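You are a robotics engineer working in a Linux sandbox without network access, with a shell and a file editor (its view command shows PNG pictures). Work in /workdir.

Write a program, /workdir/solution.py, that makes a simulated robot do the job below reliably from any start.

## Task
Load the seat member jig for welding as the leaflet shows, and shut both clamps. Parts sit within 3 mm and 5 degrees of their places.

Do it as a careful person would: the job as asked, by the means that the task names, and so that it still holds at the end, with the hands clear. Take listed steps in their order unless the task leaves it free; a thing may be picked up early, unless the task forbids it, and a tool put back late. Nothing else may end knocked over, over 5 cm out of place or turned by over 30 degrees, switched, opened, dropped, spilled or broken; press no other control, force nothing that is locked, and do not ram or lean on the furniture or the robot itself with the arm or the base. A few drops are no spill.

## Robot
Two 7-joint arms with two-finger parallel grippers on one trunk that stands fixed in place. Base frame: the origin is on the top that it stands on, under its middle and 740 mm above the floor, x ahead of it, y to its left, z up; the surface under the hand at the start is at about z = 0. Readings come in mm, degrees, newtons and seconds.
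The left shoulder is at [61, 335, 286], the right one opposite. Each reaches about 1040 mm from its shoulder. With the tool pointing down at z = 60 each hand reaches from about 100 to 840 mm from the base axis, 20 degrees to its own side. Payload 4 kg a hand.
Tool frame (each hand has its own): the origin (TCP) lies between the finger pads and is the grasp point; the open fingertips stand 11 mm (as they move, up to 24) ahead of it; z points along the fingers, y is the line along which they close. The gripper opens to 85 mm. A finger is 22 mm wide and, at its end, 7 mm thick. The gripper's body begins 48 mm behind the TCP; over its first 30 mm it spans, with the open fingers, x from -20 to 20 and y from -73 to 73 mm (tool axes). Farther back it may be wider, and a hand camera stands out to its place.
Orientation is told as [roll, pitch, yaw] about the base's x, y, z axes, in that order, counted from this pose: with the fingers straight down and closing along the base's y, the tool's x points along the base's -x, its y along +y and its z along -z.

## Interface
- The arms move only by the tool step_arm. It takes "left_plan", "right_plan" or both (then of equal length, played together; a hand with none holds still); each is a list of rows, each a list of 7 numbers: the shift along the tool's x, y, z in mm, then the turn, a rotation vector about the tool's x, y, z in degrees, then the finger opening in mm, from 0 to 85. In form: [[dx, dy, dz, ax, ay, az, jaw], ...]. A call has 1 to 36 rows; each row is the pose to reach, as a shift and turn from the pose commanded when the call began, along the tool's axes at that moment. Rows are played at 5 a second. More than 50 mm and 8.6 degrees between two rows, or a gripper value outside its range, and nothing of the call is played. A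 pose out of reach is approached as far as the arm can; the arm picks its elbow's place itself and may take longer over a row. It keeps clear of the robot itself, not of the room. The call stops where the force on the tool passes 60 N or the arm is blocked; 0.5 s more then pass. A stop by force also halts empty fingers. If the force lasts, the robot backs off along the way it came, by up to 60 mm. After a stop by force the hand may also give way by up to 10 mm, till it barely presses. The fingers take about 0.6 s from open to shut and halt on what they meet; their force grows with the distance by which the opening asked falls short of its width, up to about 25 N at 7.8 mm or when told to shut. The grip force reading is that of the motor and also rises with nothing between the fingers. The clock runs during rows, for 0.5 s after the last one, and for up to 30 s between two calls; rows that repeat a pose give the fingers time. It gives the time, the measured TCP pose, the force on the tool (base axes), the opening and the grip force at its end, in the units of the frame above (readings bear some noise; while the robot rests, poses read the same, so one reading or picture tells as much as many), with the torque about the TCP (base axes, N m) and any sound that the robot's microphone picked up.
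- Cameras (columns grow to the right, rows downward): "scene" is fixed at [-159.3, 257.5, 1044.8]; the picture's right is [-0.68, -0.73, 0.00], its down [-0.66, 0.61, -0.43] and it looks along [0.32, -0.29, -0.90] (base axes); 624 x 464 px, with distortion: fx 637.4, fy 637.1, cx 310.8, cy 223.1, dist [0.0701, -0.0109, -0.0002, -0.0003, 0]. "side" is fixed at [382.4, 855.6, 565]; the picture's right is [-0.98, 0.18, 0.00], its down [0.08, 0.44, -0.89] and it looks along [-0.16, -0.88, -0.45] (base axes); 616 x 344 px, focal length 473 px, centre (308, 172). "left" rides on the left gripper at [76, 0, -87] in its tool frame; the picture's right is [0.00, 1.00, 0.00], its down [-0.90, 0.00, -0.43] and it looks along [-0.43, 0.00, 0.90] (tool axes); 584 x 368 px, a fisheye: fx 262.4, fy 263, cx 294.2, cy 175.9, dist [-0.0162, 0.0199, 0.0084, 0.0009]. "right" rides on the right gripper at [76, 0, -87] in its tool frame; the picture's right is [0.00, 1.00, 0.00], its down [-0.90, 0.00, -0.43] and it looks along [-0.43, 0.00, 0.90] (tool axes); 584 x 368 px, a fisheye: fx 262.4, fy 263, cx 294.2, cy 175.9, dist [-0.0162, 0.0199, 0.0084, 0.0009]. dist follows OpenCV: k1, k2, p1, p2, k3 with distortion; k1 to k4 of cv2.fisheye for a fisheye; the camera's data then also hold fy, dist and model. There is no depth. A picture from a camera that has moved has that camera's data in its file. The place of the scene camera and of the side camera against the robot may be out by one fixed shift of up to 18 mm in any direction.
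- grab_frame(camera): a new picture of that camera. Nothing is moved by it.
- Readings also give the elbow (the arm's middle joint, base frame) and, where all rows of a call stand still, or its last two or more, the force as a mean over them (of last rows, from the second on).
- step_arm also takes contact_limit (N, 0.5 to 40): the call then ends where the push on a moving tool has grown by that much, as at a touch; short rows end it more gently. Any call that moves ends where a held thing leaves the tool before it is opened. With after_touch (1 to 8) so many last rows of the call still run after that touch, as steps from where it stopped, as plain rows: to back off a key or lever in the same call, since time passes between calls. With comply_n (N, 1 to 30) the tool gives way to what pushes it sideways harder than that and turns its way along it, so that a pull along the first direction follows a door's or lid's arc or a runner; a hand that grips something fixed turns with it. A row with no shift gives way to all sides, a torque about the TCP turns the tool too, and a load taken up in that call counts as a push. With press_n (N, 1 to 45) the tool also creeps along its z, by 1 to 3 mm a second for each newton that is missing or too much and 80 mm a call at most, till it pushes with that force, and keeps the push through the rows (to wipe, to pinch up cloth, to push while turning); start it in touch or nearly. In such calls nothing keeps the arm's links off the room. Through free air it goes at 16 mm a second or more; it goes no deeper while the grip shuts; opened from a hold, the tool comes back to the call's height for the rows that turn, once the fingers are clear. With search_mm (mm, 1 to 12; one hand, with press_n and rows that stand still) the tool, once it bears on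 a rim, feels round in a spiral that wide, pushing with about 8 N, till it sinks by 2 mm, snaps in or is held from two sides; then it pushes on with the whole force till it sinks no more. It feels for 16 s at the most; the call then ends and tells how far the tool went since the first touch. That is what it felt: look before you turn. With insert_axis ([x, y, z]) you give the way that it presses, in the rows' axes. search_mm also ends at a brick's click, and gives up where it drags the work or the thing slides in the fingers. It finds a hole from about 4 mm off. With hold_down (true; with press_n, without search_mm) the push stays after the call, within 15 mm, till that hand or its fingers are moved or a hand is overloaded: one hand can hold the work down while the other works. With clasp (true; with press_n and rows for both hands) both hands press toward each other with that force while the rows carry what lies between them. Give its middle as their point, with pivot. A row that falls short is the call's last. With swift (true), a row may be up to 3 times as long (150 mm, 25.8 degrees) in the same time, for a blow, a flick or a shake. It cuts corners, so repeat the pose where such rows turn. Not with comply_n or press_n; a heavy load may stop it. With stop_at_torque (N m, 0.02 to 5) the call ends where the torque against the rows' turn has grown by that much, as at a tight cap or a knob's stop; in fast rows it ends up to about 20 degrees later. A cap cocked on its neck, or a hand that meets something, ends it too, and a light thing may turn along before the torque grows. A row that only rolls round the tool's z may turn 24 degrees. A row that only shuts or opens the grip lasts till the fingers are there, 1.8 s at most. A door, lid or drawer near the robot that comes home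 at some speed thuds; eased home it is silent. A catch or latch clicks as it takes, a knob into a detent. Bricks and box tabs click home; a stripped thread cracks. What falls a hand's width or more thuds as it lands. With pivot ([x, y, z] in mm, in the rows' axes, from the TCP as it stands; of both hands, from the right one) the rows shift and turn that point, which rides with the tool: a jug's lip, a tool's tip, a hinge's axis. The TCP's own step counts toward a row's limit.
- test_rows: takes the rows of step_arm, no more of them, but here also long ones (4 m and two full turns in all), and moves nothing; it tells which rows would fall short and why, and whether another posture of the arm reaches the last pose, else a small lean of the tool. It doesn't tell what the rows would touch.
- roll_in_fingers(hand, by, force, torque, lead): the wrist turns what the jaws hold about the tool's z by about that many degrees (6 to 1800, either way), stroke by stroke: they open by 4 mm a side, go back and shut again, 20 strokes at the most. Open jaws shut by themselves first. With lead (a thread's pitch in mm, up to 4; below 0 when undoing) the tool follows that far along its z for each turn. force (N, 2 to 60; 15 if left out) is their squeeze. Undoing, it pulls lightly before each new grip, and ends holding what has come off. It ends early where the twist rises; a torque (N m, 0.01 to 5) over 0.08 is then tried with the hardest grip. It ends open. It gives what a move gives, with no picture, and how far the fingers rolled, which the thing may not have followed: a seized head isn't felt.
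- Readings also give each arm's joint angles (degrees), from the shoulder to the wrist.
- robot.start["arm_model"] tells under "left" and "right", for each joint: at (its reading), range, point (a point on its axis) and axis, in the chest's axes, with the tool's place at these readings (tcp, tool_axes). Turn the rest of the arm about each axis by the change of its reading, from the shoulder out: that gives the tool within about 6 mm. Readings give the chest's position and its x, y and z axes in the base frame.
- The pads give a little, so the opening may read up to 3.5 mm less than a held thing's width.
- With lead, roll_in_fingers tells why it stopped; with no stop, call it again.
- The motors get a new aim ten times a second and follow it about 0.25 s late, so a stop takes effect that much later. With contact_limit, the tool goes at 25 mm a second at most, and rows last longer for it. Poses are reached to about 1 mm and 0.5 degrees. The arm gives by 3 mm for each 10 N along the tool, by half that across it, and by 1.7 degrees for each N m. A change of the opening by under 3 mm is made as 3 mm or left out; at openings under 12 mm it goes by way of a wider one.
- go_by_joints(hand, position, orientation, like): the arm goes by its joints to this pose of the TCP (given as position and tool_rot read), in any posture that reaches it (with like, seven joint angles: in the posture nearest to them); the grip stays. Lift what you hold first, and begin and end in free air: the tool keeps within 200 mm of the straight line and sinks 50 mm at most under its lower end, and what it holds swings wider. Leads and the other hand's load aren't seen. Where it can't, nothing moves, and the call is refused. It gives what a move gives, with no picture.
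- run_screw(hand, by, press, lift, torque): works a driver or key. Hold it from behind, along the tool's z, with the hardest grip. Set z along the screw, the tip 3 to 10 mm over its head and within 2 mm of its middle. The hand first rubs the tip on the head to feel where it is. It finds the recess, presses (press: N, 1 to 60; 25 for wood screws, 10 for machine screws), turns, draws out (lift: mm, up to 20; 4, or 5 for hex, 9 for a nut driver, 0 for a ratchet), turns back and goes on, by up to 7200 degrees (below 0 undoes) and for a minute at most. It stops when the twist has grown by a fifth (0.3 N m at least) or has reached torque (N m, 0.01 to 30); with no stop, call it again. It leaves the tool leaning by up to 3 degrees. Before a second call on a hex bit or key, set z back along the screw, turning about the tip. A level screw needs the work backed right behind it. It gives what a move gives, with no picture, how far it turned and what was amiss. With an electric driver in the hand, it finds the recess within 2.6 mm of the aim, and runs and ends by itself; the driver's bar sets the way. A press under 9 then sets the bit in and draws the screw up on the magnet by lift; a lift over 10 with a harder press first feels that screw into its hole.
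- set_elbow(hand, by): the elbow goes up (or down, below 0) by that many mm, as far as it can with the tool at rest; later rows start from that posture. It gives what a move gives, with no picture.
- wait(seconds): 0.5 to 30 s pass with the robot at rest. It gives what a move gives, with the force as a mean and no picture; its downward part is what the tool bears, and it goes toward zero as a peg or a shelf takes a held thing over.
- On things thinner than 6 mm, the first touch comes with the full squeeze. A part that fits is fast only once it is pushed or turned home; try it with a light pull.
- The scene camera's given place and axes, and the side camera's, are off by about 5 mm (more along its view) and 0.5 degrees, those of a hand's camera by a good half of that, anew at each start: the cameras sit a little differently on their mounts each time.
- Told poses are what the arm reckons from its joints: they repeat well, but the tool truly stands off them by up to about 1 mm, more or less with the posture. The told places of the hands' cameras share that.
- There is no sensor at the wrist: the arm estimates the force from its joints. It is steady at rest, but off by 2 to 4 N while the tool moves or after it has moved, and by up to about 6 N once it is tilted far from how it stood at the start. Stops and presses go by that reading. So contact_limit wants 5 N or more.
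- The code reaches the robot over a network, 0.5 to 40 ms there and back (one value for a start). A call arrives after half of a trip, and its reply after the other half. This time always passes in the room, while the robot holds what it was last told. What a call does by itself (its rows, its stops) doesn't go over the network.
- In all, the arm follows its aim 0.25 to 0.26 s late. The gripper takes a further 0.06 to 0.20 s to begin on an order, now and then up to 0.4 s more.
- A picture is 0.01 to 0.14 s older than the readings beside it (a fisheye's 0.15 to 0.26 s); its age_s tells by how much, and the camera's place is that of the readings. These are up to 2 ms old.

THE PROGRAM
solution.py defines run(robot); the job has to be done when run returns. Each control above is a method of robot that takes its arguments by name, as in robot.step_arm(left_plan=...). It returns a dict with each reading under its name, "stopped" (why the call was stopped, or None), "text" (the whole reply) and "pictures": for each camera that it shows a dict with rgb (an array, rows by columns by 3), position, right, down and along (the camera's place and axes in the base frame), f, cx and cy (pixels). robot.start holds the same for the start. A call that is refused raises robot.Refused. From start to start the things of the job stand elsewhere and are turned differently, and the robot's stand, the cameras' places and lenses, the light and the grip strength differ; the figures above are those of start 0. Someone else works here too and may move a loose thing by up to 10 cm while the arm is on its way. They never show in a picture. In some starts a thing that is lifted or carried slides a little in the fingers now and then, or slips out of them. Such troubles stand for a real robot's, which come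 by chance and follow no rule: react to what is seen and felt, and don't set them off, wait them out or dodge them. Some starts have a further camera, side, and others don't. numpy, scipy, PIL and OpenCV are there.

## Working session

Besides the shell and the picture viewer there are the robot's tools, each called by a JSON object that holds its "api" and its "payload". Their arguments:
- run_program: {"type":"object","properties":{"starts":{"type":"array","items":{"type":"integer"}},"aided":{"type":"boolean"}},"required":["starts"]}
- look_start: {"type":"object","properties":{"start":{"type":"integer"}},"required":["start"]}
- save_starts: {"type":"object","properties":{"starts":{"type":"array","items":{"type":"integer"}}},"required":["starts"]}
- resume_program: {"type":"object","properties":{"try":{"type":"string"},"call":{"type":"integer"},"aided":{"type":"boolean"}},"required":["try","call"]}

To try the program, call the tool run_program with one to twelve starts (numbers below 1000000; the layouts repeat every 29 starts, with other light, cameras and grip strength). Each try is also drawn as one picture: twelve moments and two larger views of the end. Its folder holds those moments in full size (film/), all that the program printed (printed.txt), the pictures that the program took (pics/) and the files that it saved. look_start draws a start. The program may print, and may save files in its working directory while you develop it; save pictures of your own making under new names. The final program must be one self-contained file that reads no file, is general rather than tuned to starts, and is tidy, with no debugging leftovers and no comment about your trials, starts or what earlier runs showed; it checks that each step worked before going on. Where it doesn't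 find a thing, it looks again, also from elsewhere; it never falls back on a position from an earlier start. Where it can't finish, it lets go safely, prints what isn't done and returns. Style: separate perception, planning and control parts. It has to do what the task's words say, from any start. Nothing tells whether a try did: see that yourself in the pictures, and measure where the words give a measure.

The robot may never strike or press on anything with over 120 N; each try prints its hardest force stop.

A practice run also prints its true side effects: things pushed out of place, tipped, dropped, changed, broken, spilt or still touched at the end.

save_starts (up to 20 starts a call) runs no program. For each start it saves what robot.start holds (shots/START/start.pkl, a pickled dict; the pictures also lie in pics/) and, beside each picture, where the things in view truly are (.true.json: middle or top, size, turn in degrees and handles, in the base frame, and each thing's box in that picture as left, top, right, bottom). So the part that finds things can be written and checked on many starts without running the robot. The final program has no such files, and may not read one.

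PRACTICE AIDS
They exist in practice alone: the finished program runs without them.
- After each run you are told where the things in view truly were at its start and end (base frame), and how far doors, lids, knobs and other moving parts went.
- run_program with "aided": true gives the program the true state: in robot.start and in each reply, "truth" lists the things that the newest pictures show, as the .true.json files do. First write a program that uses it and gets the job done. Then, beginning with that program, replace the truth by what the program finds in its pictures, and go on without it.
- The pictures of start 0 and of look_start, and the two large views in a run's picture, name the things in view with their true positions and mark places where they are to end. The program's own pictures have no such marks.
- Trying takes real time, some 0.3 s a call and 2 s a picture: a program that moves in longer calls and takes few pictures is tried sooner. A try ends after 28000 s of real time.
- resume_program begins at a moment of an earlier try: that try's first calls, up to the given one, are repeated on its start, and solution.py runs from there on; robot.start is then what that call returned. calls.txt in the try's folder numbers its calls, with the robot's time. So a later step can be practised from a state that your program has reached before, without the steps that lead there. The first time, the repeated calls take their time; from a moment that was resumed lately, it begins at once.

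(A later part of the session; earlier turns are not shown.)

```bash
cd /workdir && sed -n 1080,1620p solution.py
```

```text
    def known(self, without=None):
        """All things that are known by their shapes, apart from one sighting, seat or clamp."""
        things = [(TRUNK, np.eye(4))]
        if self.jig is not None:
            things += [(JIG, self.jig)] + self.on_jig(without)
        return things + [(part.kind.shape, part.frame) for part in self.loose if part is not without]

    def space(self, without=None):
        return Space(self.room, self.known(without))

    def find_jig(self, view):
        """Measure the jig in a hand's view from above; tells whether it was found."""
        self.jig = spot_jig([view])
        if self.jig is None:
            return False
        self.jig_views = []
        self.refine_jig([view], (8, 6, 4, 3, 2, 2))
        if edge_support([view], JIG, self.jig, self.on_jig()) < 0.55:
            self.jig = None
            view.mounts.clear()
            return False
        for shape, frame in [(JIG, self.jig), (Shape(TRUNK_FOOT), np.eye(4))] + self.on_jig():
            self.room.hand_over(shape, frame, 15)
        return True

    def refine_jig(self, views, reaches=(5, 4, 3, 2, 2)):
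        """Fit the jig, and the cameras' mounts with it, to these views and to the earlier ones."""
        self.jig_views += views
        cameras = tuple({view.camera: None for view in self.jig_views})
        self.jig = fit_shape(self.jig_views, JIG, self.jig, reaches, hiders=self.on_jig(), calibrate=cameras)

    def add_loose(self, parts):
        for part in parts:
            self.loose.append(part)
            self.room.hand_over(part.kind.shape, part.frame, 15)

    def next_parts(self, kind):
        """The loose parts of a kind; if some have fallen on the jig, only these, as they are in the way."""
        parts = [part for part in self.loose if part.kind is kind]
        return [part for part in parts if part.middle[2] > REST_TOP] or parts

    def neighbours(self, parts):
        """The other loose parts that lie close enough to these to be in a hand's way."""
        def gap(first, second):
            return first.kind.shape.distance(transform(inverse(first.frame), second.middle[None]), 200.0)

        return [other for other in self.loose if other not in parts and any(gap(other, part) < 60 for part in parts)]

    def open_seats(self, kind):
        return [seat for seat in SEATS if seat.kind is kind and seat not in self.seated]

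    def lacking(self, kind):
        """How many parts of a kind are neither seated nor seen lying about."""
        return len(self.open_seats(kind)) - sum(part.kind is kind for part in self.loose)

    def is_new(self, find):
        """Whether a find is none of the parts that are known already."""
        return all(np.linalg.norm(find.middle - part.middle) > 7 for part in (*self.loose, *self.seated.values()))

    def note_seat(self, seat, views):
        """Tells whether at least half of these views show a part in this seat, and keeps its pose in mind."""
        goal, known = self.jig @ seat.place, self.known(seat)
        fits = sorted((fit_seated([view], seat.kind, goal, known) for view in views), key=lambda fit: fit[0])
        support, frame = fits[len(fits) // 2] if fits else (0.0, goal)
        is_seated = support > 0.57 and separation(goal, frame)[0] < 3 and (seat.kind is NUT or is_on_pins(frame, goal))
        if is_seated:
            frame = fit_seated(views, seat.kind, goal, known)[1] if len(views) > 1 else frame
            self.seated[seat] = Sighting(seat.kind, frame, support)
        return is_seated

    @property
    def turned_nuts(self):
        """The seats in which a nut doesn't stand square."""
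        return [seat for seat, part in self.seated.items()
                if seat.kind is NUT and separation(part.frame, self.jig @ seat.place)[1] > 3.5]

    @property
    def table_middle(self):
        return transform(self.jig, (-40, -80, 0))

    def find_laid_out(self, views):
        """Find the parts that lie upright round the jig."""
        for kind in KINDS:
            self.add_loose(find_parts(views, kind, [UPRIGHT], self.table_middle, TABLE_SPREAD, self.known(),
                                      self.lacking(kind), SURE))

    def on_table(self, views, kind, centre, spread):
        """Forget the parts that are gone, and tell where others of this kind seem to lie on the table."""
        self.loose = [part for part in self.loose if not is_gone(views, part)]
        return find_parts(views, kind, kind.lies, centre, spread, self.known(), self.lacking(kind) + 2, LIKELY)

    def confirm_find(self, find, earlier, closer, least):
        """Keep a part in mind if views that had no share in finding it bear it out."""
        if closer:
            kind, known = find.kind, self.known()
            fits = find_fallen(earlier + closer, kind, find.middle, 12, known)
            fits.append(fit_fallen(earlier + closer, kind, find.frame, known))
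            best = max(fits, key=lambda fit: fit.score)
            if best.score > least and self.is_new(best) and edge_support(closer, kind.shape, best.frame, known) > SURE:
                self.add_loose([best])


# =============================================================================
# Planning: reach, clearance, routes, viewpoints and grasps
# =============================================================================
# A stance is a tool's pose as six numbers: its position, how it leans from straight down
# about two level axes, and its yaw. The yaw isn't wrapped, so it also tells how far the
# wrist is wound. A path is an array of stances.

def stance_of(tool, yaw_near):
    turn = Rotation.from_matrix((tool @ FINGERS_DOWN)[:3, :3])
    yaw = 2 * heading(turn.as_quat()[[3, 2]])
    lean = (Rotation.from_rotvec(-yaw * UP, degrees=True) * turn).as_rotvec(degrees=True)
    return np.r_[tool[:3, 3], lean[:2], yaw_near + wrap(yaw - yaw_near)]


def tools_along(path):
    yaws, leans = (Rotation.from_rotvec(path[:, 3:] * axes, degrees=True) for axes in (UP, 1 - UP))
    tools = np.tile(np.eye(4), (len(path), 1, 1))
    tools[:, :3, :3], tools[:, :3, 3] = (yaws * leans).as_matrix(), path[:, :3]
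    return tools @ FINGERS_DOWN


def subdivide(path, mm, degrees):
    """The same path in steps of at most this length and angle."""
    pieces = [path[:1]]
    for a, b in zip(path, path[1:]):
        count = max(np.linalg.norm(b[:3] - a[:3]) / mm, np.linalg.norm(b[3:] - a[3:]) / degrees)
        pieces.append(np.linspace(a, b, int(np.ceil(count)) + 1)[1:])
    return np.vstack(pieces)


LINK_RADIUS = 52.0
HAND_BALLS = np.array([(0, -42, -50, 32), (0, 42, -50, 32), (82, 0, -100, 28), (50, 0, -160, 55), (0, 0, -250, 48)])


class Reach:
    """An arm's proportions, and what it reaches with its elbow up."""

    def __init__(self, start, hand):
        model = start["arm_model"][hand]
        points = np.array(start["chest position"]) + np.array(model["point"]) @ np.array(start["chest axes"])
        self.shoulder = np.r_[points[0, :2], points[1, 2]]
        self.upper_arm = np.linalg.norm(points[3] - points[1])
        self.forearm = np.linalg.norm(points[5] - points[3])
        self.hand_length = np.linalg.norm(np.subtract(model["tcp"], model["point"][5]))
        self.swing_sense = np.sign(model["axis"][0][2])
        self.roll_sense = np.sign(np.array(model["axis"][6]) @ np.array(model["tool_axes"][2]))
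        self.outward = np.sign(self.shoulder[1])

    def stance(self, tool, wrist_angle=0.0):
        """The tool's stance with the wrist's last joint as near as can be to wrist_angle."""
        wrist = tool[:3, 3] - self.hand_length * tool[:3, 2]
        return stance_of(tool, heading(wrist - self.shoulder) + 180 - self.roll_sense * wrist_angle)

    def posture(self, tools):
        """For each tool pose: the elbow, the wrist, how far it is wound, and the degrees to spare."""
        along = tools[:, :3, 2]
        wrist = tools[:, :3, 3] - self.hand_length * along
        span = np.linalg.norm(wrist - self.shoulder, axis=1)
        toward = unit(wrist - self.shoulder)
        sideways = unit(np.cross(UP, toward))
        foot = (span ** 2 + self.upper_arm ** 2 - self.forearm ** 2) / (2 * span)
        rise = np.sqrt(np.maximum(self.upper_arm ** 2 - foot ** 2, 0))
        elbow = self.shoulder + foot[:, None] * toward + rise[:, None] * np.cross(toward, sideways)
        lower = unit(wrist - elbow)
        angle = lambda a, b: np.degrees(np.arccos(np.clip(np.sum(a * b, 1), -1, 1)))
        bend, flex = angle(unit(elbow - self.shoulder), lower), angle(lower, along)
        hinge = unit(np.cross(lower, along))
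        hinge *= np.where(np.sum(hinge * sideways, 1) < 0, -1, 1)[:, None]
        ahead = -tools[:, :3, 0]
        wound = np.degrees(np.arctan2(np.sum(ahead * hinge, 1), -np.sum(ahead * np.cross(along, hinge), 1)))
        off_axis = np.linalg.norm((wrist - self.shoulder)[:, :2], axis=1)
        spare = np.min([143 - bend, bend - 15, 112 - flex, flex - 8, 163 - abs(wound), (off_axis - 180) / 4,
                        self._own_clearance(tools, elbow) / 2], 0)
        return elbow, wrist, wound, np.where(span < self.upper_arm + self.forearm, spare, -90)

    def _own_clearance(self, tools, elbow):
        """How clear the hand stays of its own upper arm and of the column under its shoulder."""
        balls = np.einsum("nij,kj->kni", tools[:, :3], np.insert(HAND_BALLS[:, :3], 3, 1, 1)) - self.shoulder
        gaps = []
        for link in (elbow - self.shoulder, -self.shoulder[2] * UP):
            share = np.clip(np.sum(balls * link, -1) / np.sum(link * link, -1), 0, 1)
            gaps.append(np.linalg.norm(balls - share[..., None] * link, axis=2) - HAND_BALLS[:, 3:])
        return np.min(gaps, (0, 1)) - LINK_RADIUS

    def spare(self, *tools):
        return self.posture(np.array(tools))[3].min()

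    def can_follow(self, path):
        """Whether the whole path is in reach, apart from a beginning that leads into it."""
        _, _, wound, spare = self.posture(tools_along(subdivide(path, 20, 6)))
        first = np.argmax(spare > 0)
        return bool(first < 6 and np.all(spare[first:] > 0) and np.all(abs(np.diff(wound[first:])) < 250))

    def lookout(self, azimuth, radius=450):
        """A pose high above the table, at this angle from straight ahead."""
        return tool_pose(np.r_[self.shoulder[:2], 380] + radius * direction(azimuth), (0, 0, azimuth + 180))

    def usual_joints(self, azimuth):
        """About how the joints stand at a lookout, with the elbow up and the wrist unwound."""
        return [float(self.swing_sense * azimuth), 15.0, 0.0, 80.0, 0.0, 85.0, 0.0]

    def parkings(self):
        """Where the hand can wait, off to its own side, while the other one works."""
        return [self.lookout(azimuth * self.outward, radius) for azimuth, radius in ((70, 330), (60, 420), (35, 400))]


@lru_cache(maxsize=None)
def gripper_points(opening):
    """Points on the gripper, and the clearance that each should keep."""
    points, margins = [], []
    for solid, margin in gripper_solids(opening):
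        spacing = 4.0 if margin <= 1 else 2.2 * margin
        lower, upper = np.split(solid.corners, 2)
        middle = Solid(np.vstack([lower + (upper - lower) * k for k in (0.33, 0.67)]))
        points.append(np.vstack([solid.edge_points(spacing), middle.edge_points(2 * spacing)]))
        margins.append(np.full(len(points[-1]), margin))
    points, unique = np.unique(np.vstack(points).round(1), axis=0, return_index=True)
    return points, np.concatenate(margins)[unique]


@dataclass(frozen=True, eq=False)
class Load:
    """A held part: its kind, the faces by which it is held, its pose in the tool's frame and its width there."""
    kind: Kind
    grip: Grip
    held: np.ndarray
    width: float

    @property
    def margin(self):
        """The room that it needs on its way, in case it tips in the fingers."""
        return 9 + 0.1 * self.kind.shape.radius


class Space:
    """The room and the things known by their shapes, for telling how clear a hand stays."""

    def __init__(self, room, things):
        self.room, self.things = room, things

    def adding(self, shape, frame):
        return Space(self.room, self.things + [(shape, frame)])

    def distance(self, points, within=25.0):
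        result = self.room.distance(points) - 3
        for shape, frame in self.things:
            result = np.minimum(result, shape.distance(transform(inverse(frame), points), within))
        return result

    def hand_clearance(self, tools, opening):
        points, margins = gripper_points(round(opening))
        placed = np.vstack([transform(tool, points) for tool in tools])
        margins = np.tile(margins, len(tools))
        over_table = (placed[:, 2] - margins).min()
        return float((self.distance(placed) - margins).min() if over_table > 0 else over_table - 2)

    def forearm_clearance(self, reach, tools):
        elbow, wrist, _, _ = reach.posture(np.array(tools))
        return float(self.distance(np.linspace(wrist, elbow, 12).reshape(-1, 3), 80.0).min() - LINK_RADIUS)

    def load_clearance(self, tools, load):
        points = transform(load.held, load.kind.shape.points[::3])
        placed = np.vstack([transform(tool, points) for tool in tools])
        return float(min(self.distance(placed).min(), placed[:, 2].min()))

    def in_sight(self, eye, point):
        """Whether nothing stands between an eye and a point."""
        ray = np.linspace(point + 25 * unit(eye - point), eye, 50)
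        return self.distance(ray).min() > 0


TRAVEL_MARGIN = 10.0


def waypoints(reach, start, goal):
    """The stances that a route may pass: its ends, above its ends, and round the arm's shoulder."""
    levels = (100, 150, 210, 330)
    stances = [np.r_[end[:2], z, end[3:]] for end in (start, goal) for z in levels if z > end[2] + 10]
    for radius, azimuth, z in itertools.product((320, 450, 580), range(-100, 101, 25), levels):
        place = np.r_[reach.shoulder[:2], z] + radius * direction(azimuth)
        stances += [np.r_[place, turn] for turn in (start[3:], goal[3:], (0, 0, azimuth + 180))]
    stances = np.array(stances)
    return np.vstack([start, goal, stances[reach.posture(tools_along(stances))[3] > 6]])


def routes(reach, space, start, goal, opening, load=None):
    """Clear ways from one stance to another, the shortest first; a load is carried low.

    Near its ends a way may be as tight as the ends themselves are.
    """
    def clearance(path):
        tools = tools_along(path)
        carried = np.inf if load is None else space.load_clearance(tools, load) - load.margin
        return min(space.hand_clearance(tools, opening) - TRAVEL_MARGIN, space.forearm_clearance(reach, tools), carried)

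    stances = waypoints(reach, start, goal)
    at_ends = [min(0.0, clearance(end[None]) - 0.5) for end in (start, goal)]
    steps = stances[:, None] - stances
    lengths = np.linalg.norm(steps[..., :3], axis=2) + 1.5 * np.linalg.norm(steps[..., 3:], axis=2)
    costs = 60 + lengths * (1 if load is None else 1 + (stances[:, None, 2] + stances[:, 2]) / 300)

    @lru_cache(maxsize=None)
    def is_clear(*legs):
        path = subdivide(stances[list(legs)], 12, 5)
        needed = np.min([np.where(np.linalg.norm(path[:, :3] - end[:3], axis=1) < 70, least, 0.0)
                         for end, least in zip(stances, at_ends)], 0)
        return reach.can_follow(stances[list(legs)]) and all(
            clearance(path[needed == least]) >= least for least in np.unique(needed))

    for _ in range(250):
        totals, before = csgraph.dijkstra(costs, indices=0, return_predecessors=True)
        if np.isinf(totals[1]):
            return
        way = [1]
        while way[0]:
            way.insert(0, before[way[0]])
        blocked = [k for k in way[1:-1] if not is_clear(k)]
        costs[blocked, :] = costs[:, blocked] = np.inf
        if not blocked:
            legs = list(zip(way, way[1:]))
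            barred = next((leg for leg in legs if not is_clear(*leg)), None)
            if barred is None:
                yield stances[way]
            costs[barred or max(legs, key=lambda leg: lengths[leg])] = np.inf


def viewpoints(reach, space, point, distance, now, facing=None, avoid=()):
    """Tool poses from which the hand's camera sees a point from about this far, the handiest first.

    facing asks for a yaw or its opposite; avoid lists eyes that have had their look.
    """
    options = []
    for yaw, tilt, stretch in itertools.product(range(0, 360, 15), (0, -15, 15, -30, 30), (1.0, 1.25, 1.6)):
        tool = tool_pose((0, 0, 0), (0, tilt, yaw))
        tool[:3, 3] = point - tool[:3, :3] @ (45 - 0.15 * stretch * distance, 0, stretch * distance - 87)
        eye = transform(tool, HAND_EYE)
        cost = abs(tilt) / 10 + 6 * (stretch - 1) + abs(reach.stance(tool)[5] - now[5]) / 120
        if facing is not None:
            cost += abs(wrap(2 * (yaw - facing))) / 20
        cost += sum(8 * np.exp(-(np.linalg.norm(eye - other) / 110) ** 2) for other in avoid)
        options.append((cost, tool, eye))
    spare = reach.posture(np.array([tool for _, tool, _ in options]))[3]
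    for cost, tool, eye in sorted(itertools.compress(options, spare > 4), key=lambda option: option[0]):
        if space.hand_clearance([tool], JAW_OPEN) > 8 and (space.in_sight(eye, point) or tool[2, 3] > Room.CEILING):
            yield tool


def calibration_ring(reach, jig, now):
    """Three tool poses over the jig that face different ways, the nearest end first."""
    rings = []
    for along, across in itertools.product(range(-240, 241, 30), (0, -60, -120)):
        point = transform(jig, (along, across, 200))
        yaws = heading(point - reach.shoulder) + np.array([70, 180, 290])
        tools = [tool_pose(point + 20 * direction(yaw), (0, 0, yaw)) for yaw in yaws]
        rings.append((np.hypot(along, across) + 30 * max(0, 8 - reach.spare(*tools)), tools))
    tools = min(rings, key=lambda ring: ring[0])[1]
    return min(tools, tools[::-1], key=lambda order: abs(reach.stance(order[0])[5] - now[5]))


TILT_LIMITS = (58.0, 67.0)
HOVER = 55.0
TIGHTEST = -0.9
FINGER_SLACK = 22.0
MEETING_HEIGHT, STANDOFF = 460.0, 80.0
SQUARE, ASKEW = (0,), tuple(range(-36, 46, 9))
PARKING_YAWS = range(0, 360, 30)
NUT_LANE, HOOK_GAP = 17.5, 40.0


def up_in(frame):
    """Which way is up in a thing's own axes."""
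    return tuple(frame[2, :3].round(3))


@lru_cache(maxsize=None)
def holds(kind, up_before, up_after):
    """Ways to hold a part on its way from one way of resting to another, as (cost, load)."""
    ups, found = np.array([up_before, up_after]), []
    steepest = np.clip(np.degrees(np.arccos(np.clip(ups[0] @ ups[1], -1, 1))) / 2 + 7, *TILT_LIMITS)
    for grip in kind.grips:
        axis, low, high = np.eye(3)[grip.axis], np.array(grip.low, float), np.array(grip.high, float)
        if np.any(abs(ups @ axis) > (0.75, 0.35)):
            continue
        centre, size = (low + high) / 2, (high - low) * (1 - axis)
        face = np.array(list(itertools.product(*(np.arange(0.5 - side / 2, side / 2) if side else [0.0]
                                                 for side in size))))
        face = face[kind.shape.distance(centre + face + (grip.width / 2 - 0.7) * axis) < 0]
        tip, shifts = fingertip_reach(grip.width), np.arange(-18.0, 18.1, 1.5)
        for turn, lift in itertools.product(range(0, 360, 6), (2.0, 4.5, 8.0, 11.5, 15.0)):
            z = Rotation.from_rotvec(turn * axis, degrees=True).apply(np.roll(axis, 1))
            x = np.cross(axis, z)
            tilts = np.degrees(np.arccos(np.clip(-ups @ z, -1, 1)))
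            if tilts.max() > steepest:
                continue
            depths = np.min([(abs(up) @ size / 2 - lift + up @ x * shifts - abs(up @ x) * PAD_HALF_WIDTH) / -(up @ z)
                             for up in ups], 0)
            covered = (abs(face @ x - shifts[:, None]) < PAD_HALF_WIDTH - 0.7) & (face @ z < depths[:, None] - 0.7)
            area = covered.sum(1) + 1e-3
            off_centre = np.linalg.norm(np.cross(covered @ face / area[:, None], ups[1]), axis=1)
            costs = 250 / area + off_centre / 2
            costs += grip.penalty + tilts.mean() / 9 + lift / 8
            near_best = np.unique(np.clip(costs.argmin() + [-4, 0, 4], 0, len(shifts) - 1))
            for k, sense in itertools.product(near_best, (1, -1)):
                if area[k] >= 20:
                    tool, origin = np.eye(4), centre + shifts[k] * x + (depths[k] - tip) * z
                    tool[:3] = np.column_stack([sense * x, sense * axis, z, origin])
                    found.append((costs[k] + 2 * (k != costs.argmin()), Load(kind, grip, inverse(tool), grip.width)))
    return found


def between(first, second, count=6):
    """Tool poses on a straight line, all turned like the first."""
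    return [shifted(first, share * (second - first)[:3, 3]) for share in np.linspace(0, 1, count)]


@dataclass
class Transfer:
    """How a part gets from where it lies to a goal, which it enters from entry mm above."""
    load: Load
    skew: float
    gap: float
    hover: np.ndarray
    pick: np.ndarray
    goal: np.ndarray
    entry: float

    @property
    def lifted(self):
        return shifted(self.hover, 5 * UP)

    @property
    def place(self):
        return self.goal @ inverse(self.load.held)

    @property
    def above(self):
        return shifted(self.place, (self.entry + self.load.margin + 2) * UP)

    def resembles(self, other):
        return is_alike(self.pick, other.pick) and is_alike(self.place, other.place)


def is_alike(first, second):
    return sum(separation(first, second)) < 13


def release_opening(load):
    return max(load.width + 7, 13.0)


def withdrawn(tool, entry):
    """Where the hand goes once it has let go: straight up from the pins, and backward on the table."""
    return shifted(tool, (entry + 30) * UP) if entry else backed_off(tool, 45)


def placing_clearance(space, load, goal, entry):
    """How clear the hand stays as it lowers a part to its goal, lets go and withdraws."""
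    place = goal @ inverse(load.held)
    coming = between(place, shifted(place, (entry + load.margin) * UP), 4)
    going = between(place, withdrawn(place, entry), 4)
    return min(space.hand_clearance(coming, load.width),
               space.adding(load.kind.shape, goal).hand_clearance(going, release_opening(load)))


def strain(spare):
    """The cost of a posture that has so many degrees to spare."""
    return np.where(spare > 1, np.maximum(0, 14 - spare) / 3, np.inf)


def reachable_goals(reach, load, goals, entry):
    """The goals that an arm reaches with its load, as (cost, how far the wrist is wound there, goal's index)."""
    places = np.array([goals, goals]) @ inverse(load.held)
    places[1, :, 2, 3] += entry + load.margin + 2
    _, _, wound, spare = reach.posture(np.vstack(places))
    costs = strain(spare.reshape(2, -1).min(0))
    return [(costs[k], wound[k], k) for k in np.flatnonzero(np.isfinite(costs))]


def tightness(reach, space, load, goal, entry):
    """The cost of putting a load at a goal where room is short; infinite where there is too little."""
    place = goal @ inverse(load.held)
    has_room = entry or space.load_clearance([shifted(place, 8 * UP)], load) > 6
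    clearance = placing_clearance(space, load, goal, entry) if has_room else -1
    return max(0, 1.5 - clearance) if clearance >= 0 and space.forearm_clearance(reach, [place]) > 0 else np.inf


def placings(reach, space, load, goals, entry, wound_now):
    """The goals that a held part can be put at, the best first."""
    options = [(cost + tightness(reach, space, load, goals[k], entry) + abs(wound - wound_now) / 100, k)
               for cost, wound, k in reachable_goals(reach, load, goals, entry)]
    return [goals[k] for cost, k in sorted(options) if np.isfinite(cost)]


def picking_ways(space, load, frame, pick, width):
    """Clear ways to come down on a part and lift it, as (cost, gap between the fingers, hover pose)."""
    with_part = space.adding(load.kind.shape, frame)
    gaps = [min(width + slack, JAW_OPEN) for slack in (FINGER_SLACK, 12)]
    if max(with_part.hand_clearance([pick], gap) for gap in gaps) < TIGHTEST:
        return
    for way in [UP] if -pick[2, 2] > 0.999 else [-pick[:3, 2], UP]:
        hover = shifted(pick, HOVER * way)
        lifting = between(pick, shifted(hover, 5 * UP))
        if space.load_clearance(lifting[1:], load) > min(1, space.load_clearance([pick], load) - 0.5):
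            shut = space.hand_clearance(lifting, width)
            for extra, gap in zip((0, 2), gaps):
                shutting = min(space.hand_clearance([pick], opening) for opening in np.linspace(gap, width, 4)[1:-1])
                clearance = min(shut, shutting, with_part.hand_clearance(between(pick, hover), gap))
                if clearance >= TIGHTEST:
                    yield extra + max(0, 4 - clearance) + 6 * max(0, -clearance), gap, hover


def best_picking(reach, space, part, load, skew, pick):
    """The best way to take hold of a part at this pose, as (cost, gap, hover pose); None if there is none."""
    ways = picking_ways(space, load, part.frame, pick, load.width * abs(direction(skew)).sum())
    way = min((way for way in ways if reach.spare(way[2]) > 1), key=lambda way: way[0], default=None)
    if way is None or space.forearm_clearance(reach, [pick]) < 0:
        return None
    eye = transform(pick, HAND_EYE)
    blindness = 1.5 * (not space.in_sight(eye, part.middle)) + 4 * max(0, 0.6 - unit(eye - part.middle)[2])
    return way[0] + blindness, *way[1:]


def reachable_picks(reach, part, up_after, wound_now, skews):
    """The poses in which an arm could have its fingers on a part, as (cost, load, skew, pose, wrist's winding)."""
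    middle = pose(part.middle)
    turned = {skew: middle @ pose(rpy=(0, 0, skew)) @ inverse(middle) @ part.frame for skew in skews}
    options = [(cost + min(abs(skew), 18) / 3, load, skew, turned[skew] @ inverse(load.held))
               for cost, load in holds(part.kind, up_in(part.frame), up_after)
               for skew in skews if not skew or load.width < 2 * PAD_HALF_WIDTH]
    _, _, wounds, spares = reach.posture(np.reshape([option[3] for option in options], (-1, 4, 4)))
    extras = strain(spares) + abs(wounds - wound_now) / 300
    return [(cost + extra, *rest, wound) for (cost, *rest), extra, wound in zip(options, extras, wounds)]


def transfers(reach, space, part, goals, entry, wound_now, skews=SQUARE, patience=10.0):
    """An arm's ways to take a part to one of the goals, as (cost, transfer), best first.

    Goals far down the list cost more. skews lists by how much the fingers may stand askew to
```

```bash
cd /workdir && sed -n 1620,2120p solution.py
```

```text
    Goals far down the list cost more. skews lists by how much the fingers may stand askew to
    faces that they span with their width. The search ends after patience seconds with no find.
    """
    order, queue = itertools.count(), []
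    reachable = lru_cache(None)(lambda load: reachable_goals(reach, load, goals, entry))
    tight = lru_cache(None)(lambda load, k: tightness(reach, space, load, goals[k], entry))

    def put(cost, check, *option):
        if np.isfinite(cost):
            heapq.heappush(queue, (cost, next(order), check, option))

    def check_pick(cost, load, skew, pick, wound):
        way = reachable(load) and best_picking(reach, space, part, load, skew, pick)
        for extra, place_wound, k in reachable(load) if way else ():
            put(cost + way[0] + extra + abs(place_wound - wound) / 150 + 2 * (k // len(PARKING_YAWS)), check_place,
                Transfer(load, skew, *way[1:], pick, goals[k], entry), k)

    def check_place(cost, transfer, k):
        put(cost + tight(transfer.load, k), None, transfer)

    for cost, *option in reachable_picks(reach, part, up_in(goals[0]), wound_now, skews):
        put(cost, check_pick, *option)
    deadline = time.process_time() + patience
    while queue:
        cost, _, check, option = heapq.heappop(queue)
        if check is None:
            yield cost, option[0]
            deadline = time.process_time() + patience
        elif time.process_time() < deadline or check is check_place and time.process_time() < deadline + patience / 2:
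            check(cost, *option)


def column(tool):
    return between(tool, shifted(tool, HOVER * UP), 4)


def can_stroke(reach, space, tools, opening):
    """Whether a hand can come down to the first of these poses, shift through them and rise again."""
    if reach.spare(*tools) < 1 or space.hand_clearance(tools, opening) < 0:
        return False
    path = subdivide(np.array([stance_of(tool, 0) for tool in tools]), 3, 360)
    passed = [*column(tools[0]), *tools_along(path), *column(tools[-1])]
    return (reach.spare(*passed) > 1 and space.hand_clearance(passed, opening) > 0
            and space.forearm_clearance(reach, tools) > 0)


def touches(part, angle):
    """Poses of the shut fingers just short of a part that they would push this way, as (cost, pose)."""
    shape, way, tips = part.kind.shape, direction(angle), gripper_points(0)[0]
    tips, steps = tips[tips[:, 2] > -10], np.arange(-shape.radius - 20, shape.radius, 1.5)
    bottom = transform(part.frame, shape.corners)[:, 2].min()
    for turn, lift, aside in itertools.product((0, 90, 180, 270), (2.5, 6, 11, 17), (0, -0.3, 0.3)):
        place = np.r_[part.middle[:2], bottom + lift + fingertip_reach(0)]
        tool = tool_pose(place + aside * shape.radius * direction(angle + 90), (0, 0, angle + turn))
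        swept = transform(inverse(part.frame), transform(tool, tips) + steps[:, None, None] * way)
        gaps = shape.distance(swept.reshape(-1, 3)).reshape(len(steps), -1).min(1)
        for k in np.flatnonzero((gaps[:-3] > 2) & (gaps[1:-2] <= 2) & (gaps[3:] < 0)):
            glancing = 1.5 - (gaps[k] - gaps[k + 1])
            yield 3 * glancing + (turn % 180 == 0) / 3 + lift / 15 + 2 * abs(aside), shifted(tool, steps[k] * way)


def shoves(reach, space, part):
    """An arm's ways to push a part to where it has more room, as tool poses, best first."""
    points, lengths, options = transform(part.frame, part.kind.shape.points) + 2 * UP, np.arange(0, 41, 2), []
    for angle in range(0, 360, 15):
        gaps = np.array([space.distance(points + length * direction(angle)) for length in lengths])
        is_free = np.cumprod(np.all(gaps > min(gaps[0].min(), 0) - 0.5, 1)) * (lengths > 2)
        room = is_free * (np.minimum(gaps, 25).mean(1) + lengths / 40)
        if is_free.any():
            push = (lengths[room.argmax()] + 3) * direction(angle)
            options += [(cost - room.max(), first, shifted(first, push)) for cost, first in touches(part, angle)]
    with_part = space.adding(part.kind.shape, part.frame)
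    for _, first, last in sorted(options, key=lambda option: option[0]):
        if can_stroke(reach, space, [first, last], 0) and with_part.hand_clearance(column(first), 0) > 0:
            yield first, last


def nut_tracks(space, nut, jig):
    """Paths in the jig's frame, the shortest first, on which a nut can slide to the channel's wall and along it.

    They end beside a pin, where fingers get round the nut.
    """
    x, y, _ = transform(inverse(jig), nut.middle)
    yaw, body = wrap(4 * heading((inverse(jig) @ nut.frame)[:3, 0])) / 4, NUT.shape.points + 2 * UP
    tracks = [np.array([(x, y, CHANNEL_FLOOR, 0, 0, yaw), (x + step, lane, CHANNEL_FLOOR, 0, 0, 0),
                        (end, lane, CHANNEL_FLOOR, 0, 0, 0)])
              for step, lane, end in itertools.product((0, -5, 5), (-NUT_LANE, NUT_LANE), PIN_X)]
    for track in sorted(tracks, key=lambda track: abs(np.diff(track, axis=0)).sum()):
        frames = jig @ tools_along(subdivide(track, 3, 8)) @ FINGERS_DOWN
        gaps = [space.distance(transform(frame, body)).min() for frame in frames]
        if min(gaps) > min(gaps[0], 0) - 2.5:
            yield track[:, :3]


def drags(jig, reach, space, part):
    """An arm's ways to slide a nut that lies flat in the channel, as tool poses, best first.

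    The hand leans, so that a corner of one fingertip dips into the nut's hole.
    """
    _, y, z = transform(inverse(jig), part.middle)
    if part.kind is NUT and abs(part.frame[2, 2]) > 0.97 and abs(y) < 20 and 0 < z - CHANNEL_FLOOR < 8:
        finger, tip = (HOOK_GAP + PAD_THICKNESS) / 2, fingertip_reach(HOOK_GAP)
        hooks = [tool_pose((NUT.shape.high[2] - 2.5) * UP, (0, tilt, yaw))
                 @ pose((np.copysign(PAD_HALF_WIDTH, tilt), side * finger, -tip))
                 for tilt, yaw, side in itertools.product((20, -20, 32, -32), range(0, 360, 15), (-1, 1))]
        tracks = list(itertools.islice(nut_tracks(space, part, jig), 6))
        for count, track, hook in itertools.product((3, 2), tracks, hooks):
            tools = np.array([jig @ shifted(hook, place) for place in track[:count]])
            if separation(tools[0], tools[-1])[0] > 4 and can_stroke(reach, space, tools, HOOK_GAP):
                yield tools


def free_spots(space, reaches, jig, kind, near):
    """Places before the jig with room to set a part down and take it anew, the handiest first."""
    spots = transform(jig, level_grid((-360, -260), (34, 9), 20.0, 4.0).reshape(-1, 3))
    room = np.min([space.distance(spots + z * UP, 200.0) for z in (0, 60)], 0) - min(kind.shape.radius, 60)
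    tools = [[tool_pose(spot + 25 * UP, (0, 0, heading(reach.shoulder - spot))) for spot in spots] for reach in reaches]
    spare = np.max([reach.posture(np.array(own))[3] for reach, own in zip(reaches, tools)], 0)
    costs = np.linalg.norm(spots - near, axis=1) / 50 + np.maximum(60 - room, 0) / 6 + np.maximum(20 - spare, 0) / 3
    chosen = []
    for k in np.argsort(costs):
        is_apart = all(np.linalg.norm(spots[k] - other) > 70 for other in chosen)
        if is_apart and room[k] > -0.15 * kind.shape.radius and spots[k, 0] > 60:
            chosen.append(spots[k])
    return chosen


def parking_goals(kind, lie, *spots):
    return [kind.resting(lie, *spot[:2], yaw) for spot in spots for yaw in PARKING_YAWS]


def uprightness(lie):
    return pose(rpy=lie)[2, 2]


def righter_lies(part):
    """The ways of putting a part down that leave it nearer to upright than it is; the best first."""
    lies = sorted(part.kind.lies + part.kind.tumbles, key=uprightness, reverse=True)
    return [lie for lie in lies if uprightness(lie) > part.frame[2, 2] + 0.3]


def has_way_on(reaches, space, part, seat, jig):
    """Whether a hand could take a part to its seat, or else turn it nearer to upright where it lies."""
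    aims = [(part.kind.twins(jig @ seat.place), seat.entry)]
    aims += [(parking_goals(part.kind, lie, part.middle), 0) for lie in righter_lies(part)]
    return any(next(transfers(reach, space, part, goals, entry, 0.0, patience=0.7), None)
               for goals, entry in aims for reach in reaches)


def halts(reaches, space, part, seat, jig):
    """Where a part can be put so that it lies better for its way to its seat, as lists of goals; the best first."""
    kind, spots = part.kind, free_spots(space, reaches, jig, part.kind, part.middle)
    for lie in righter_lies(part) if spots else ():
        yield parking_goals(kind, lie, *spots[:3])
    for lie, spot in itertools.product(kind.lies, spots[:5]):
        if abs(uprightness(lie) - part.frame[2, 2]) < 0.5 and holds(kind, up_in(part.frame), up_in(pose(rpy=lie))):
            yield [goal for goal in parking_goals(kind, lie, spot) if sum(separation(goal, part.frame)) > 25
                   and has_way_on(reaches, space, Sighting(kind, goal, 1.0), seat, jig)]


def backed_off(tool, distance):
    return shifted(tool, -distance * tool[:3, 2])


def way_in(reach, tool):
    """The path on which a hand leans over from its own side to a pose between the arms."""
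    near = stance_of(backed_off(tool, STANDOFF), 180)
    own_side = np.r_[reach.lookout(0, 420)[:2, 3], MEETING_HEIGHT, 0, 0, near[5]]
    return np.array([own_side, near, stance_of(tool, near[5])])


def free_holds(load):
    """The ways to hold a part from its upper side that stay clear of a hand that has it as this load."""
    in_the_way = gripper_shape(round(load.width))
    for cost, other in holds(load.kind, tuple(UP), tuple(UP)):
        tool = load.held @ inverse(other.held)
        points = [transform(backed_off(tool, distance), gripper_points(round(other.width + slack))[0])
                  for distance, slack in ((0, 0), (0, FINGER_SLACK), (10, FINGER_SLACK), (20, FINGER_SLACK))]
        if in_the_way.distance(np.vstack(points)).min() > 2.5:
            yield cost, other


def takeovers(taker, options, frame):
    """An arm's ways to take a part in the air by one of these holds, as (cost, load, pose), best first."""
    ways = []
    for cost, load in options:
        tool = frame @ inverse(load.held)
        extra = strain(taker.spare(*tools_along(way_in(taker, tool)))) + 30 * max(tool[2, 2], 0)
        ways.append((cost + extra, load, tool))
    return sorted((way for way in ways if np.isfinite(way[0])), key=lambda way: way[0])


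def meetings(giver, taker, load):
    """Poses between the arms in which a hand can hold out its load to the other one, the best first."""
    options, ranked = sorted(free_holds(load), key=lambda option: option[0])[:30], []
    for tilt, ahead, spin in itertools.product((75, 86), (360, 420, 480), (0, 180)):
        tool = tool_pose((ahead, 0, MEETING_HEIGHT), (0, tilt, 90 * giver.outward)) @ pose(rpy=(0, 0, spin))
        extra = strain(giver.spare(*tools_along(way_in(giver, tool)))) + abs(giver.posture(tool[None])[2][0]) / 100
        ranked += [(cost + extra, tool) for cost, _, _ in takeovers(taker, options, tool @ load.held)[:1]]
    return [tool for cost, tool in sorted(ranked, key=lambda option: option[0]) if np.isfinite(cost)]


HANDLE_GRIP, HANDLE_GAP = 72.0, 42.0


@dataclass
class Stroke:
    """How a hand swings a clamp's handle: it grips along the pivot's axis, and leans less or more on the way."""
    mount: np.ndarray
    start: float
    leans: tuple
    turn: int

    def tool(self, angle):
        lean = np.interp(angle, (0, self.start), self.leans[::-1])
        tool = self.mount @ pose(rpy=(0, lean, 0)) @ pose(rpy=(0, 0, self.turn)) @ FINGERS_DOWN
        tool[:3, 3] = transform(self.mount @ pose(rpy=(0, angle, 0)), HANDLE_GRIP * UP) - 11 * tool[:3, 2]
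        return tool

    def hover(self, angle):
        return backed_off(self.tool(angle), HOVER)

    def path(self, reach, first, last):
        angles = np.linspace(first, last, int(abs(first - last) / 4) + 2)
        path = np.array([reach.stance(self.tool(angle)) for angle in angles])
        path[:, 5] = np.unwrap(path[:, 5], period=360)
        return path


def strokes(reach, space, mount, start):
    """An arm's ways to swing a handle from this angle till it is shut, as (cost, stroke), best first."""
    options, angles = [], np.linspace(start, 0, 7)
    for first, last, turn in itertools.product(range(-40, 41, 10), range(-40, 41, 10), (0, 180)):
        stroke = Stroke(mount, start, (first, last), turn)
        tools = [stroke.hover(start)] + [stroke.tool(angle) for angle in angles] + [stroke.hover(0)]
        _, _, wound, spare = reach.posture(np.array(tools))
        if spare.min() > 1 and abs(np.diff(wound)).max() < 90:
            cost = (abs(first - 30) + abs(last) + max(0, last - first)) / 10 + max(0, 14 - spare.min()) / 3
            options.append((cost + abs(wound).max() / 150, stroke, tools))
    for cost, stroke, tools in sorted(options, key=lambda option: option[0]):
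        levers = [mount @ pose(rpy=(0, angle, 0)) for angle in (start, *angles, 0)]
        gaps = (space.adding(LEVER, lever).hand_clearance([tool], HANDLE_GAP) for tool, lever in zip(tools, levers))
        if space.forearm_clearance(reach, tools) > 0 and all(gap > 0 for gap in gaps):
            yield cost, stroke


# =============================================================================
# Control: moving the arms and working the grippers
# =============================================================================

FELL_SHORT = "the arm fell short"


class Setback(Exception):
    """A step didn't work out; the job may try it again."""


class Impasse(Exception):
    """The job can't be finished."""


class Body:
    """The robot: its latest readings, its cameras and its two arms."""

    def __init__(self, robot):
        self.robot, self.readings = robot, robot.start
        self.mounts = {}
        self.arms = {hand: Arm(self, hand) for hand in HANDS}

    def call(self, control, **arguments):
        """Use a control that moves or waits; returns why it was stopped, if it was."""
        try:
            self.readings = getattr(self.robot, control)(**arguments)
        except self.robot.Refused as refusal:
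            raise Setback(f"{control} was refused: {refusal}") from refusal
        return self.readings["stopped"]

    def heard(self, sound):
        return any(sound in said for said in self.readings["text"].split("heard:")[1:])

    def view(self, camera):
        picture = self.robot.grab_frame(camera=camera)["pictures"][camera]
        if camera in HANDS:
            return View(camera, picture, self.mounts, self.arms[camera].tool, self.arms[camera].width)
        return View(camera, picture, self.mounts)


class Arm:
    """One arm with its gripper. aim is the pose that it was last told to take, and load what it holds."""

    MAX_ROWS = 36

    def __init__(self, body, hand):
        self.body, self.hand = body, hand
        self.reach = Reach(body.readings, hand)
        self.aim = self.tool
        self.opening = float(np.clip(self.width, 0, JAW_OPEN))
        self.load = None

    def _read(self, name):
        return np.array(self.body.readings[f"{self.hand}_{name}"], float)

    @property
    def tool(self):
        return tool_pose(self._read("position"), self._read("tool_rot"))

    @property
    def stance(self):
        return self.reach.stance(self.aim, self._read("joint angles")[6])

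    @property
    def wound(self):
        return float(self.reach.posture(self.aim[None])[2][0])

    @property
    def width(self):
        return float(self._read("gripper_width"))

    @property
    def is_tangled(self):
        """Whether the upper arm has swung round or back, or the wrist has folded the other way."""
        _, lean, roll, _, _, flex, _ = self._read("joint angles")
        return lean < -10 or abs(roll) > 110 or flex < 0

    @property
    def is_holding(self):
        return self.load is not None and self.spans(self.load.grip.width, self.load.width)

    def spans(self, least, most):
        """Whether the shut fingers stand as they should on a thing of such a width."""
        return max(least - 4, 1.0) < self.width < most + 3

    def _rows(self, tools):
        """Rows that lead through these poses, with turns that run on past half a circle."""
        rows, last = [], np.zeros(3)
        for tool in tools:
            row = twist_of(inverse(self.aim) @ tool)
            other_way = row[3:] - 360 * unit(row[3:])
            last = min((row[3:], other_way), key=lambda turn: np.linalg.norm(turn - last))
            rows.append([round(float(value), 3) for value in (*row[:3], *last, self.opening)])
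        return {f"{self.hand}_plan": rows}

    def _play(self, tools, **options):
        stopped = self.body.call("step_arm", **self._rows(tools), **options)
        distance, angle = separation(tools[-1], self.tool)
        if stopped or distance > 5 or angle > 2.5:
            self.aim = self.tool
            return stopped or FELL_SHORT
        lag = twist_of(inverse(tools[-1]) @ self.tool)
        self.aim = tools[-1] @ twist(lag * (0.0 if options else 0.25))
        return None

    def would_reach(self, path):
        """Ask the robot whether it can follow this path."""
        path = next(fine for fine in (subdivide(path, 40 * k, 12 * k)[1:] for k in (1, 1.5, 2, 3, 4, 8))
                    if len(fine) <= self.MAX_ROWS or len(path) > self.MAX_ROWS)
        if not len(path):
            return True
        path = path[np.unique(np.linspace(0, len(path) - 1, self.MAX_ROWS).round().astype(int))]
        try:
            return "every row is in reach" in self.body.robot.test_rows(**self._rows(tools_along(path)))["text"]
        except self.body.robot.Refused:
            return False

    def follow(self, path, pace=40.0, **options):
        """Go along a path at up to pace mm a row, easing in and out; returns why it stopped, if it did."""
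        fine = subdivide(path, pace / 8, min(7.0, 1.5 + pace / 6) / 8)
        marks = [0]
        while marks[-1] < len(fine) - 1:
            left = len(fine) - 1 - marks[-1]
            marks.append(marks[-1] + min(8, 2 + marks[-1], 2 + left // 3, left))
        tools = list(tools_along(fine[marks[1:] or marks]))
        while tools:
            count = next((k for k, tool in enumerate(tools) if separation(self.aim, tool)[1] > 160), len(tools))
            count = min(count, self.MAX_ROWS)
            stopped = self._play(tools[:count], **options)
            if stopped:
                return stopped
            tools = tools[count:]
        return None

    def line_to(self, tool, pace=40.0, **options):
        start = self.stance
        return self.follow(np.array([start, stance_of(tool, start[5])]), pace, **options)

    def travel(self, route):
        """Follow a route through free air; tells whether the arm reached its end."""
        for leg in zip(route, route[1:]):
            stopped = self.follow(np.array(leg), 40.0 if self.load is None else 25.0)
            if stopped == FELL_SHORT:
                return False
            if stopped:
                raise Setback(f"the {self.hand} hand was stopped on its way: {stopped}")
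        return True

    def lean_out(self):
        """Draw back from between the arms to the hand's own side."""
        path = way_in(self.reach, self.aim)[::-1]
        if not self.follow(path[:2], 10):
            self.follow(path[1:], 25)

    def rub(self, about):
        """Press lightly on what the load has met, and shift and turn it a little in this frame."""
        pressing = shifted(self.aim, -1.5 * UP)
        steps = ((0, 0), (1.8, 0), (-1.8, 0), (-1.4, 1.1), (1.4, 1.1), (1.4, -1.1), (-1.4, -1.1), (0, 0))
        self._play([about @ pose((0, across, 0), (0, 0, turn)) @ inverse(about) @ pressing
                    for first, second in zip(steps, steps[1:]) for across, turn in np.linspace(first, second, 3)])

    def shove(self, tools):
        """Come down beside a part, push it along and draw back a little."""
        first, last = tools
        if not self.line_to(first, 5, contact_limit=10):
            self.line_to(last, 3, contact_limit=12)
            self.line_to(shifted(self.aim, 3 * unit((first - last)[:3, 3])), 3)

    def drag(self, tools):
        """Come down on a part, and keep pressing on it through these poses."""
        self.line_to(shifted(tools[0], 5 * UP), 10, contact_limit=10)
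        if self.line_to(shifted(tools[0], -8 * UP), 1.5, contact_limit=6):
            self.follow(np.array([np.r_[tool[:2, 3], self.stance[2:]] for tool in tools]), 4, press_n=8)

    def set_jaws(self, opening):
        self.opening = float(np.clip(opening, 0, JAW_OPEN))
        self._play([self.aim] * 2)

    def settle(self):
        self.body.call("wait", seconds=0.5)

    def untangle(self, azimuth):
        """From high above the table, go by the joints to the usual posture at a lookout; tells whether it could."""
        tool = self.reach.lookout(azimuth)
        try:
            self.body.call("go_by_joints", hand=self.hand, position=tool[:3, 3].tolist(),
                           orientation=tool_rpy(tool).tolist(), like=self.reach.usual_joints(azimuth))
        except Setback:
            return False
        self.aim = self.tool
        return True

    def raise_elbow(self):
        """Bring the elbow back up where it has drifted to one side."""
        highest = self.reach.posture(self.tool[None])[0][0]
        elbow = self._read("elbow")
        if np.linalg.norm(highest - elbow) > 70:
            self.body.call("set_elbow", hand=self.hand, by=float(highest[2] - elbow[2] + 5))
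            self.aim = self.tool


# =============================================================================
# The job
# =============================================================================

# Places in the jig's frame that are looked at, to see the table all round it.
SURVEY = ((-270, 20), (-270, -180), (0, -200), (220, -180), (220, 10))
SAFE_HEIGHT = 340.0
TOUCH = 12.0
LET_FALL = 10.0
LEVER_SHUT = 4.0


class Job:
    def __init__(self, robot):
        self.body = Body(robot)
        self.scene = Scene()
        self.arm = self.body.arms[HANDS[0]]
        self.parked, self.calibrated = set(), set()
        self.failed_picks = []
        self.trouble_spot = None

    # ----- getting about

    @property
    def other(self):
        return next(arm for arm in self.body.arms.values() if arm is not self.arm)

    def go(self, tool):
        """Take a clear route to a pose; tells whether the hand got there."""
        arm = self.arm
        opening = arm.opening if arm.load is None else arm.load.width
        ways = routes(arm.reach, self.scene.space(), arm.stance, arm.reach.stance(tool), opening, arm.load)
        for route in itertools.islice(ways, 3):
            if arm.would_reach(route):
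                return arm.travel(route)
        return False

    def rise(self, height):
        """Go straight up by so much, if the way is clear."""
        arm = self.arm
        risen = shifted(arm.aim, height * UP)
        if height > 0 and self.scene.space().hand_clearance(between(arm.aim, risen, 20)[1:], arm.opening) > 0:
            arm.line_to(risen, 20)

    def untangle(self):
        """Bring an arm that has wound itself up back to its usual posture, high above everything."""
        arm = self.arm
        nearest = np.clip(heading(arm.aim[:3, 3] - arm.reach.shoulder), -50, 50)
        for azimuth in (nearest, 0, 30 * arm.reach.outward) if arm.is_tangled else ():
            if not self.go(arm.reach.lookout(azimuth)):
                self.rise(SAFE_HEIGHT + 40 - arm.aim[2, 3])
            if arm.aim[2, 3] < SAFE_HEIGHT or arm.untangle(azimuth):
                return
```

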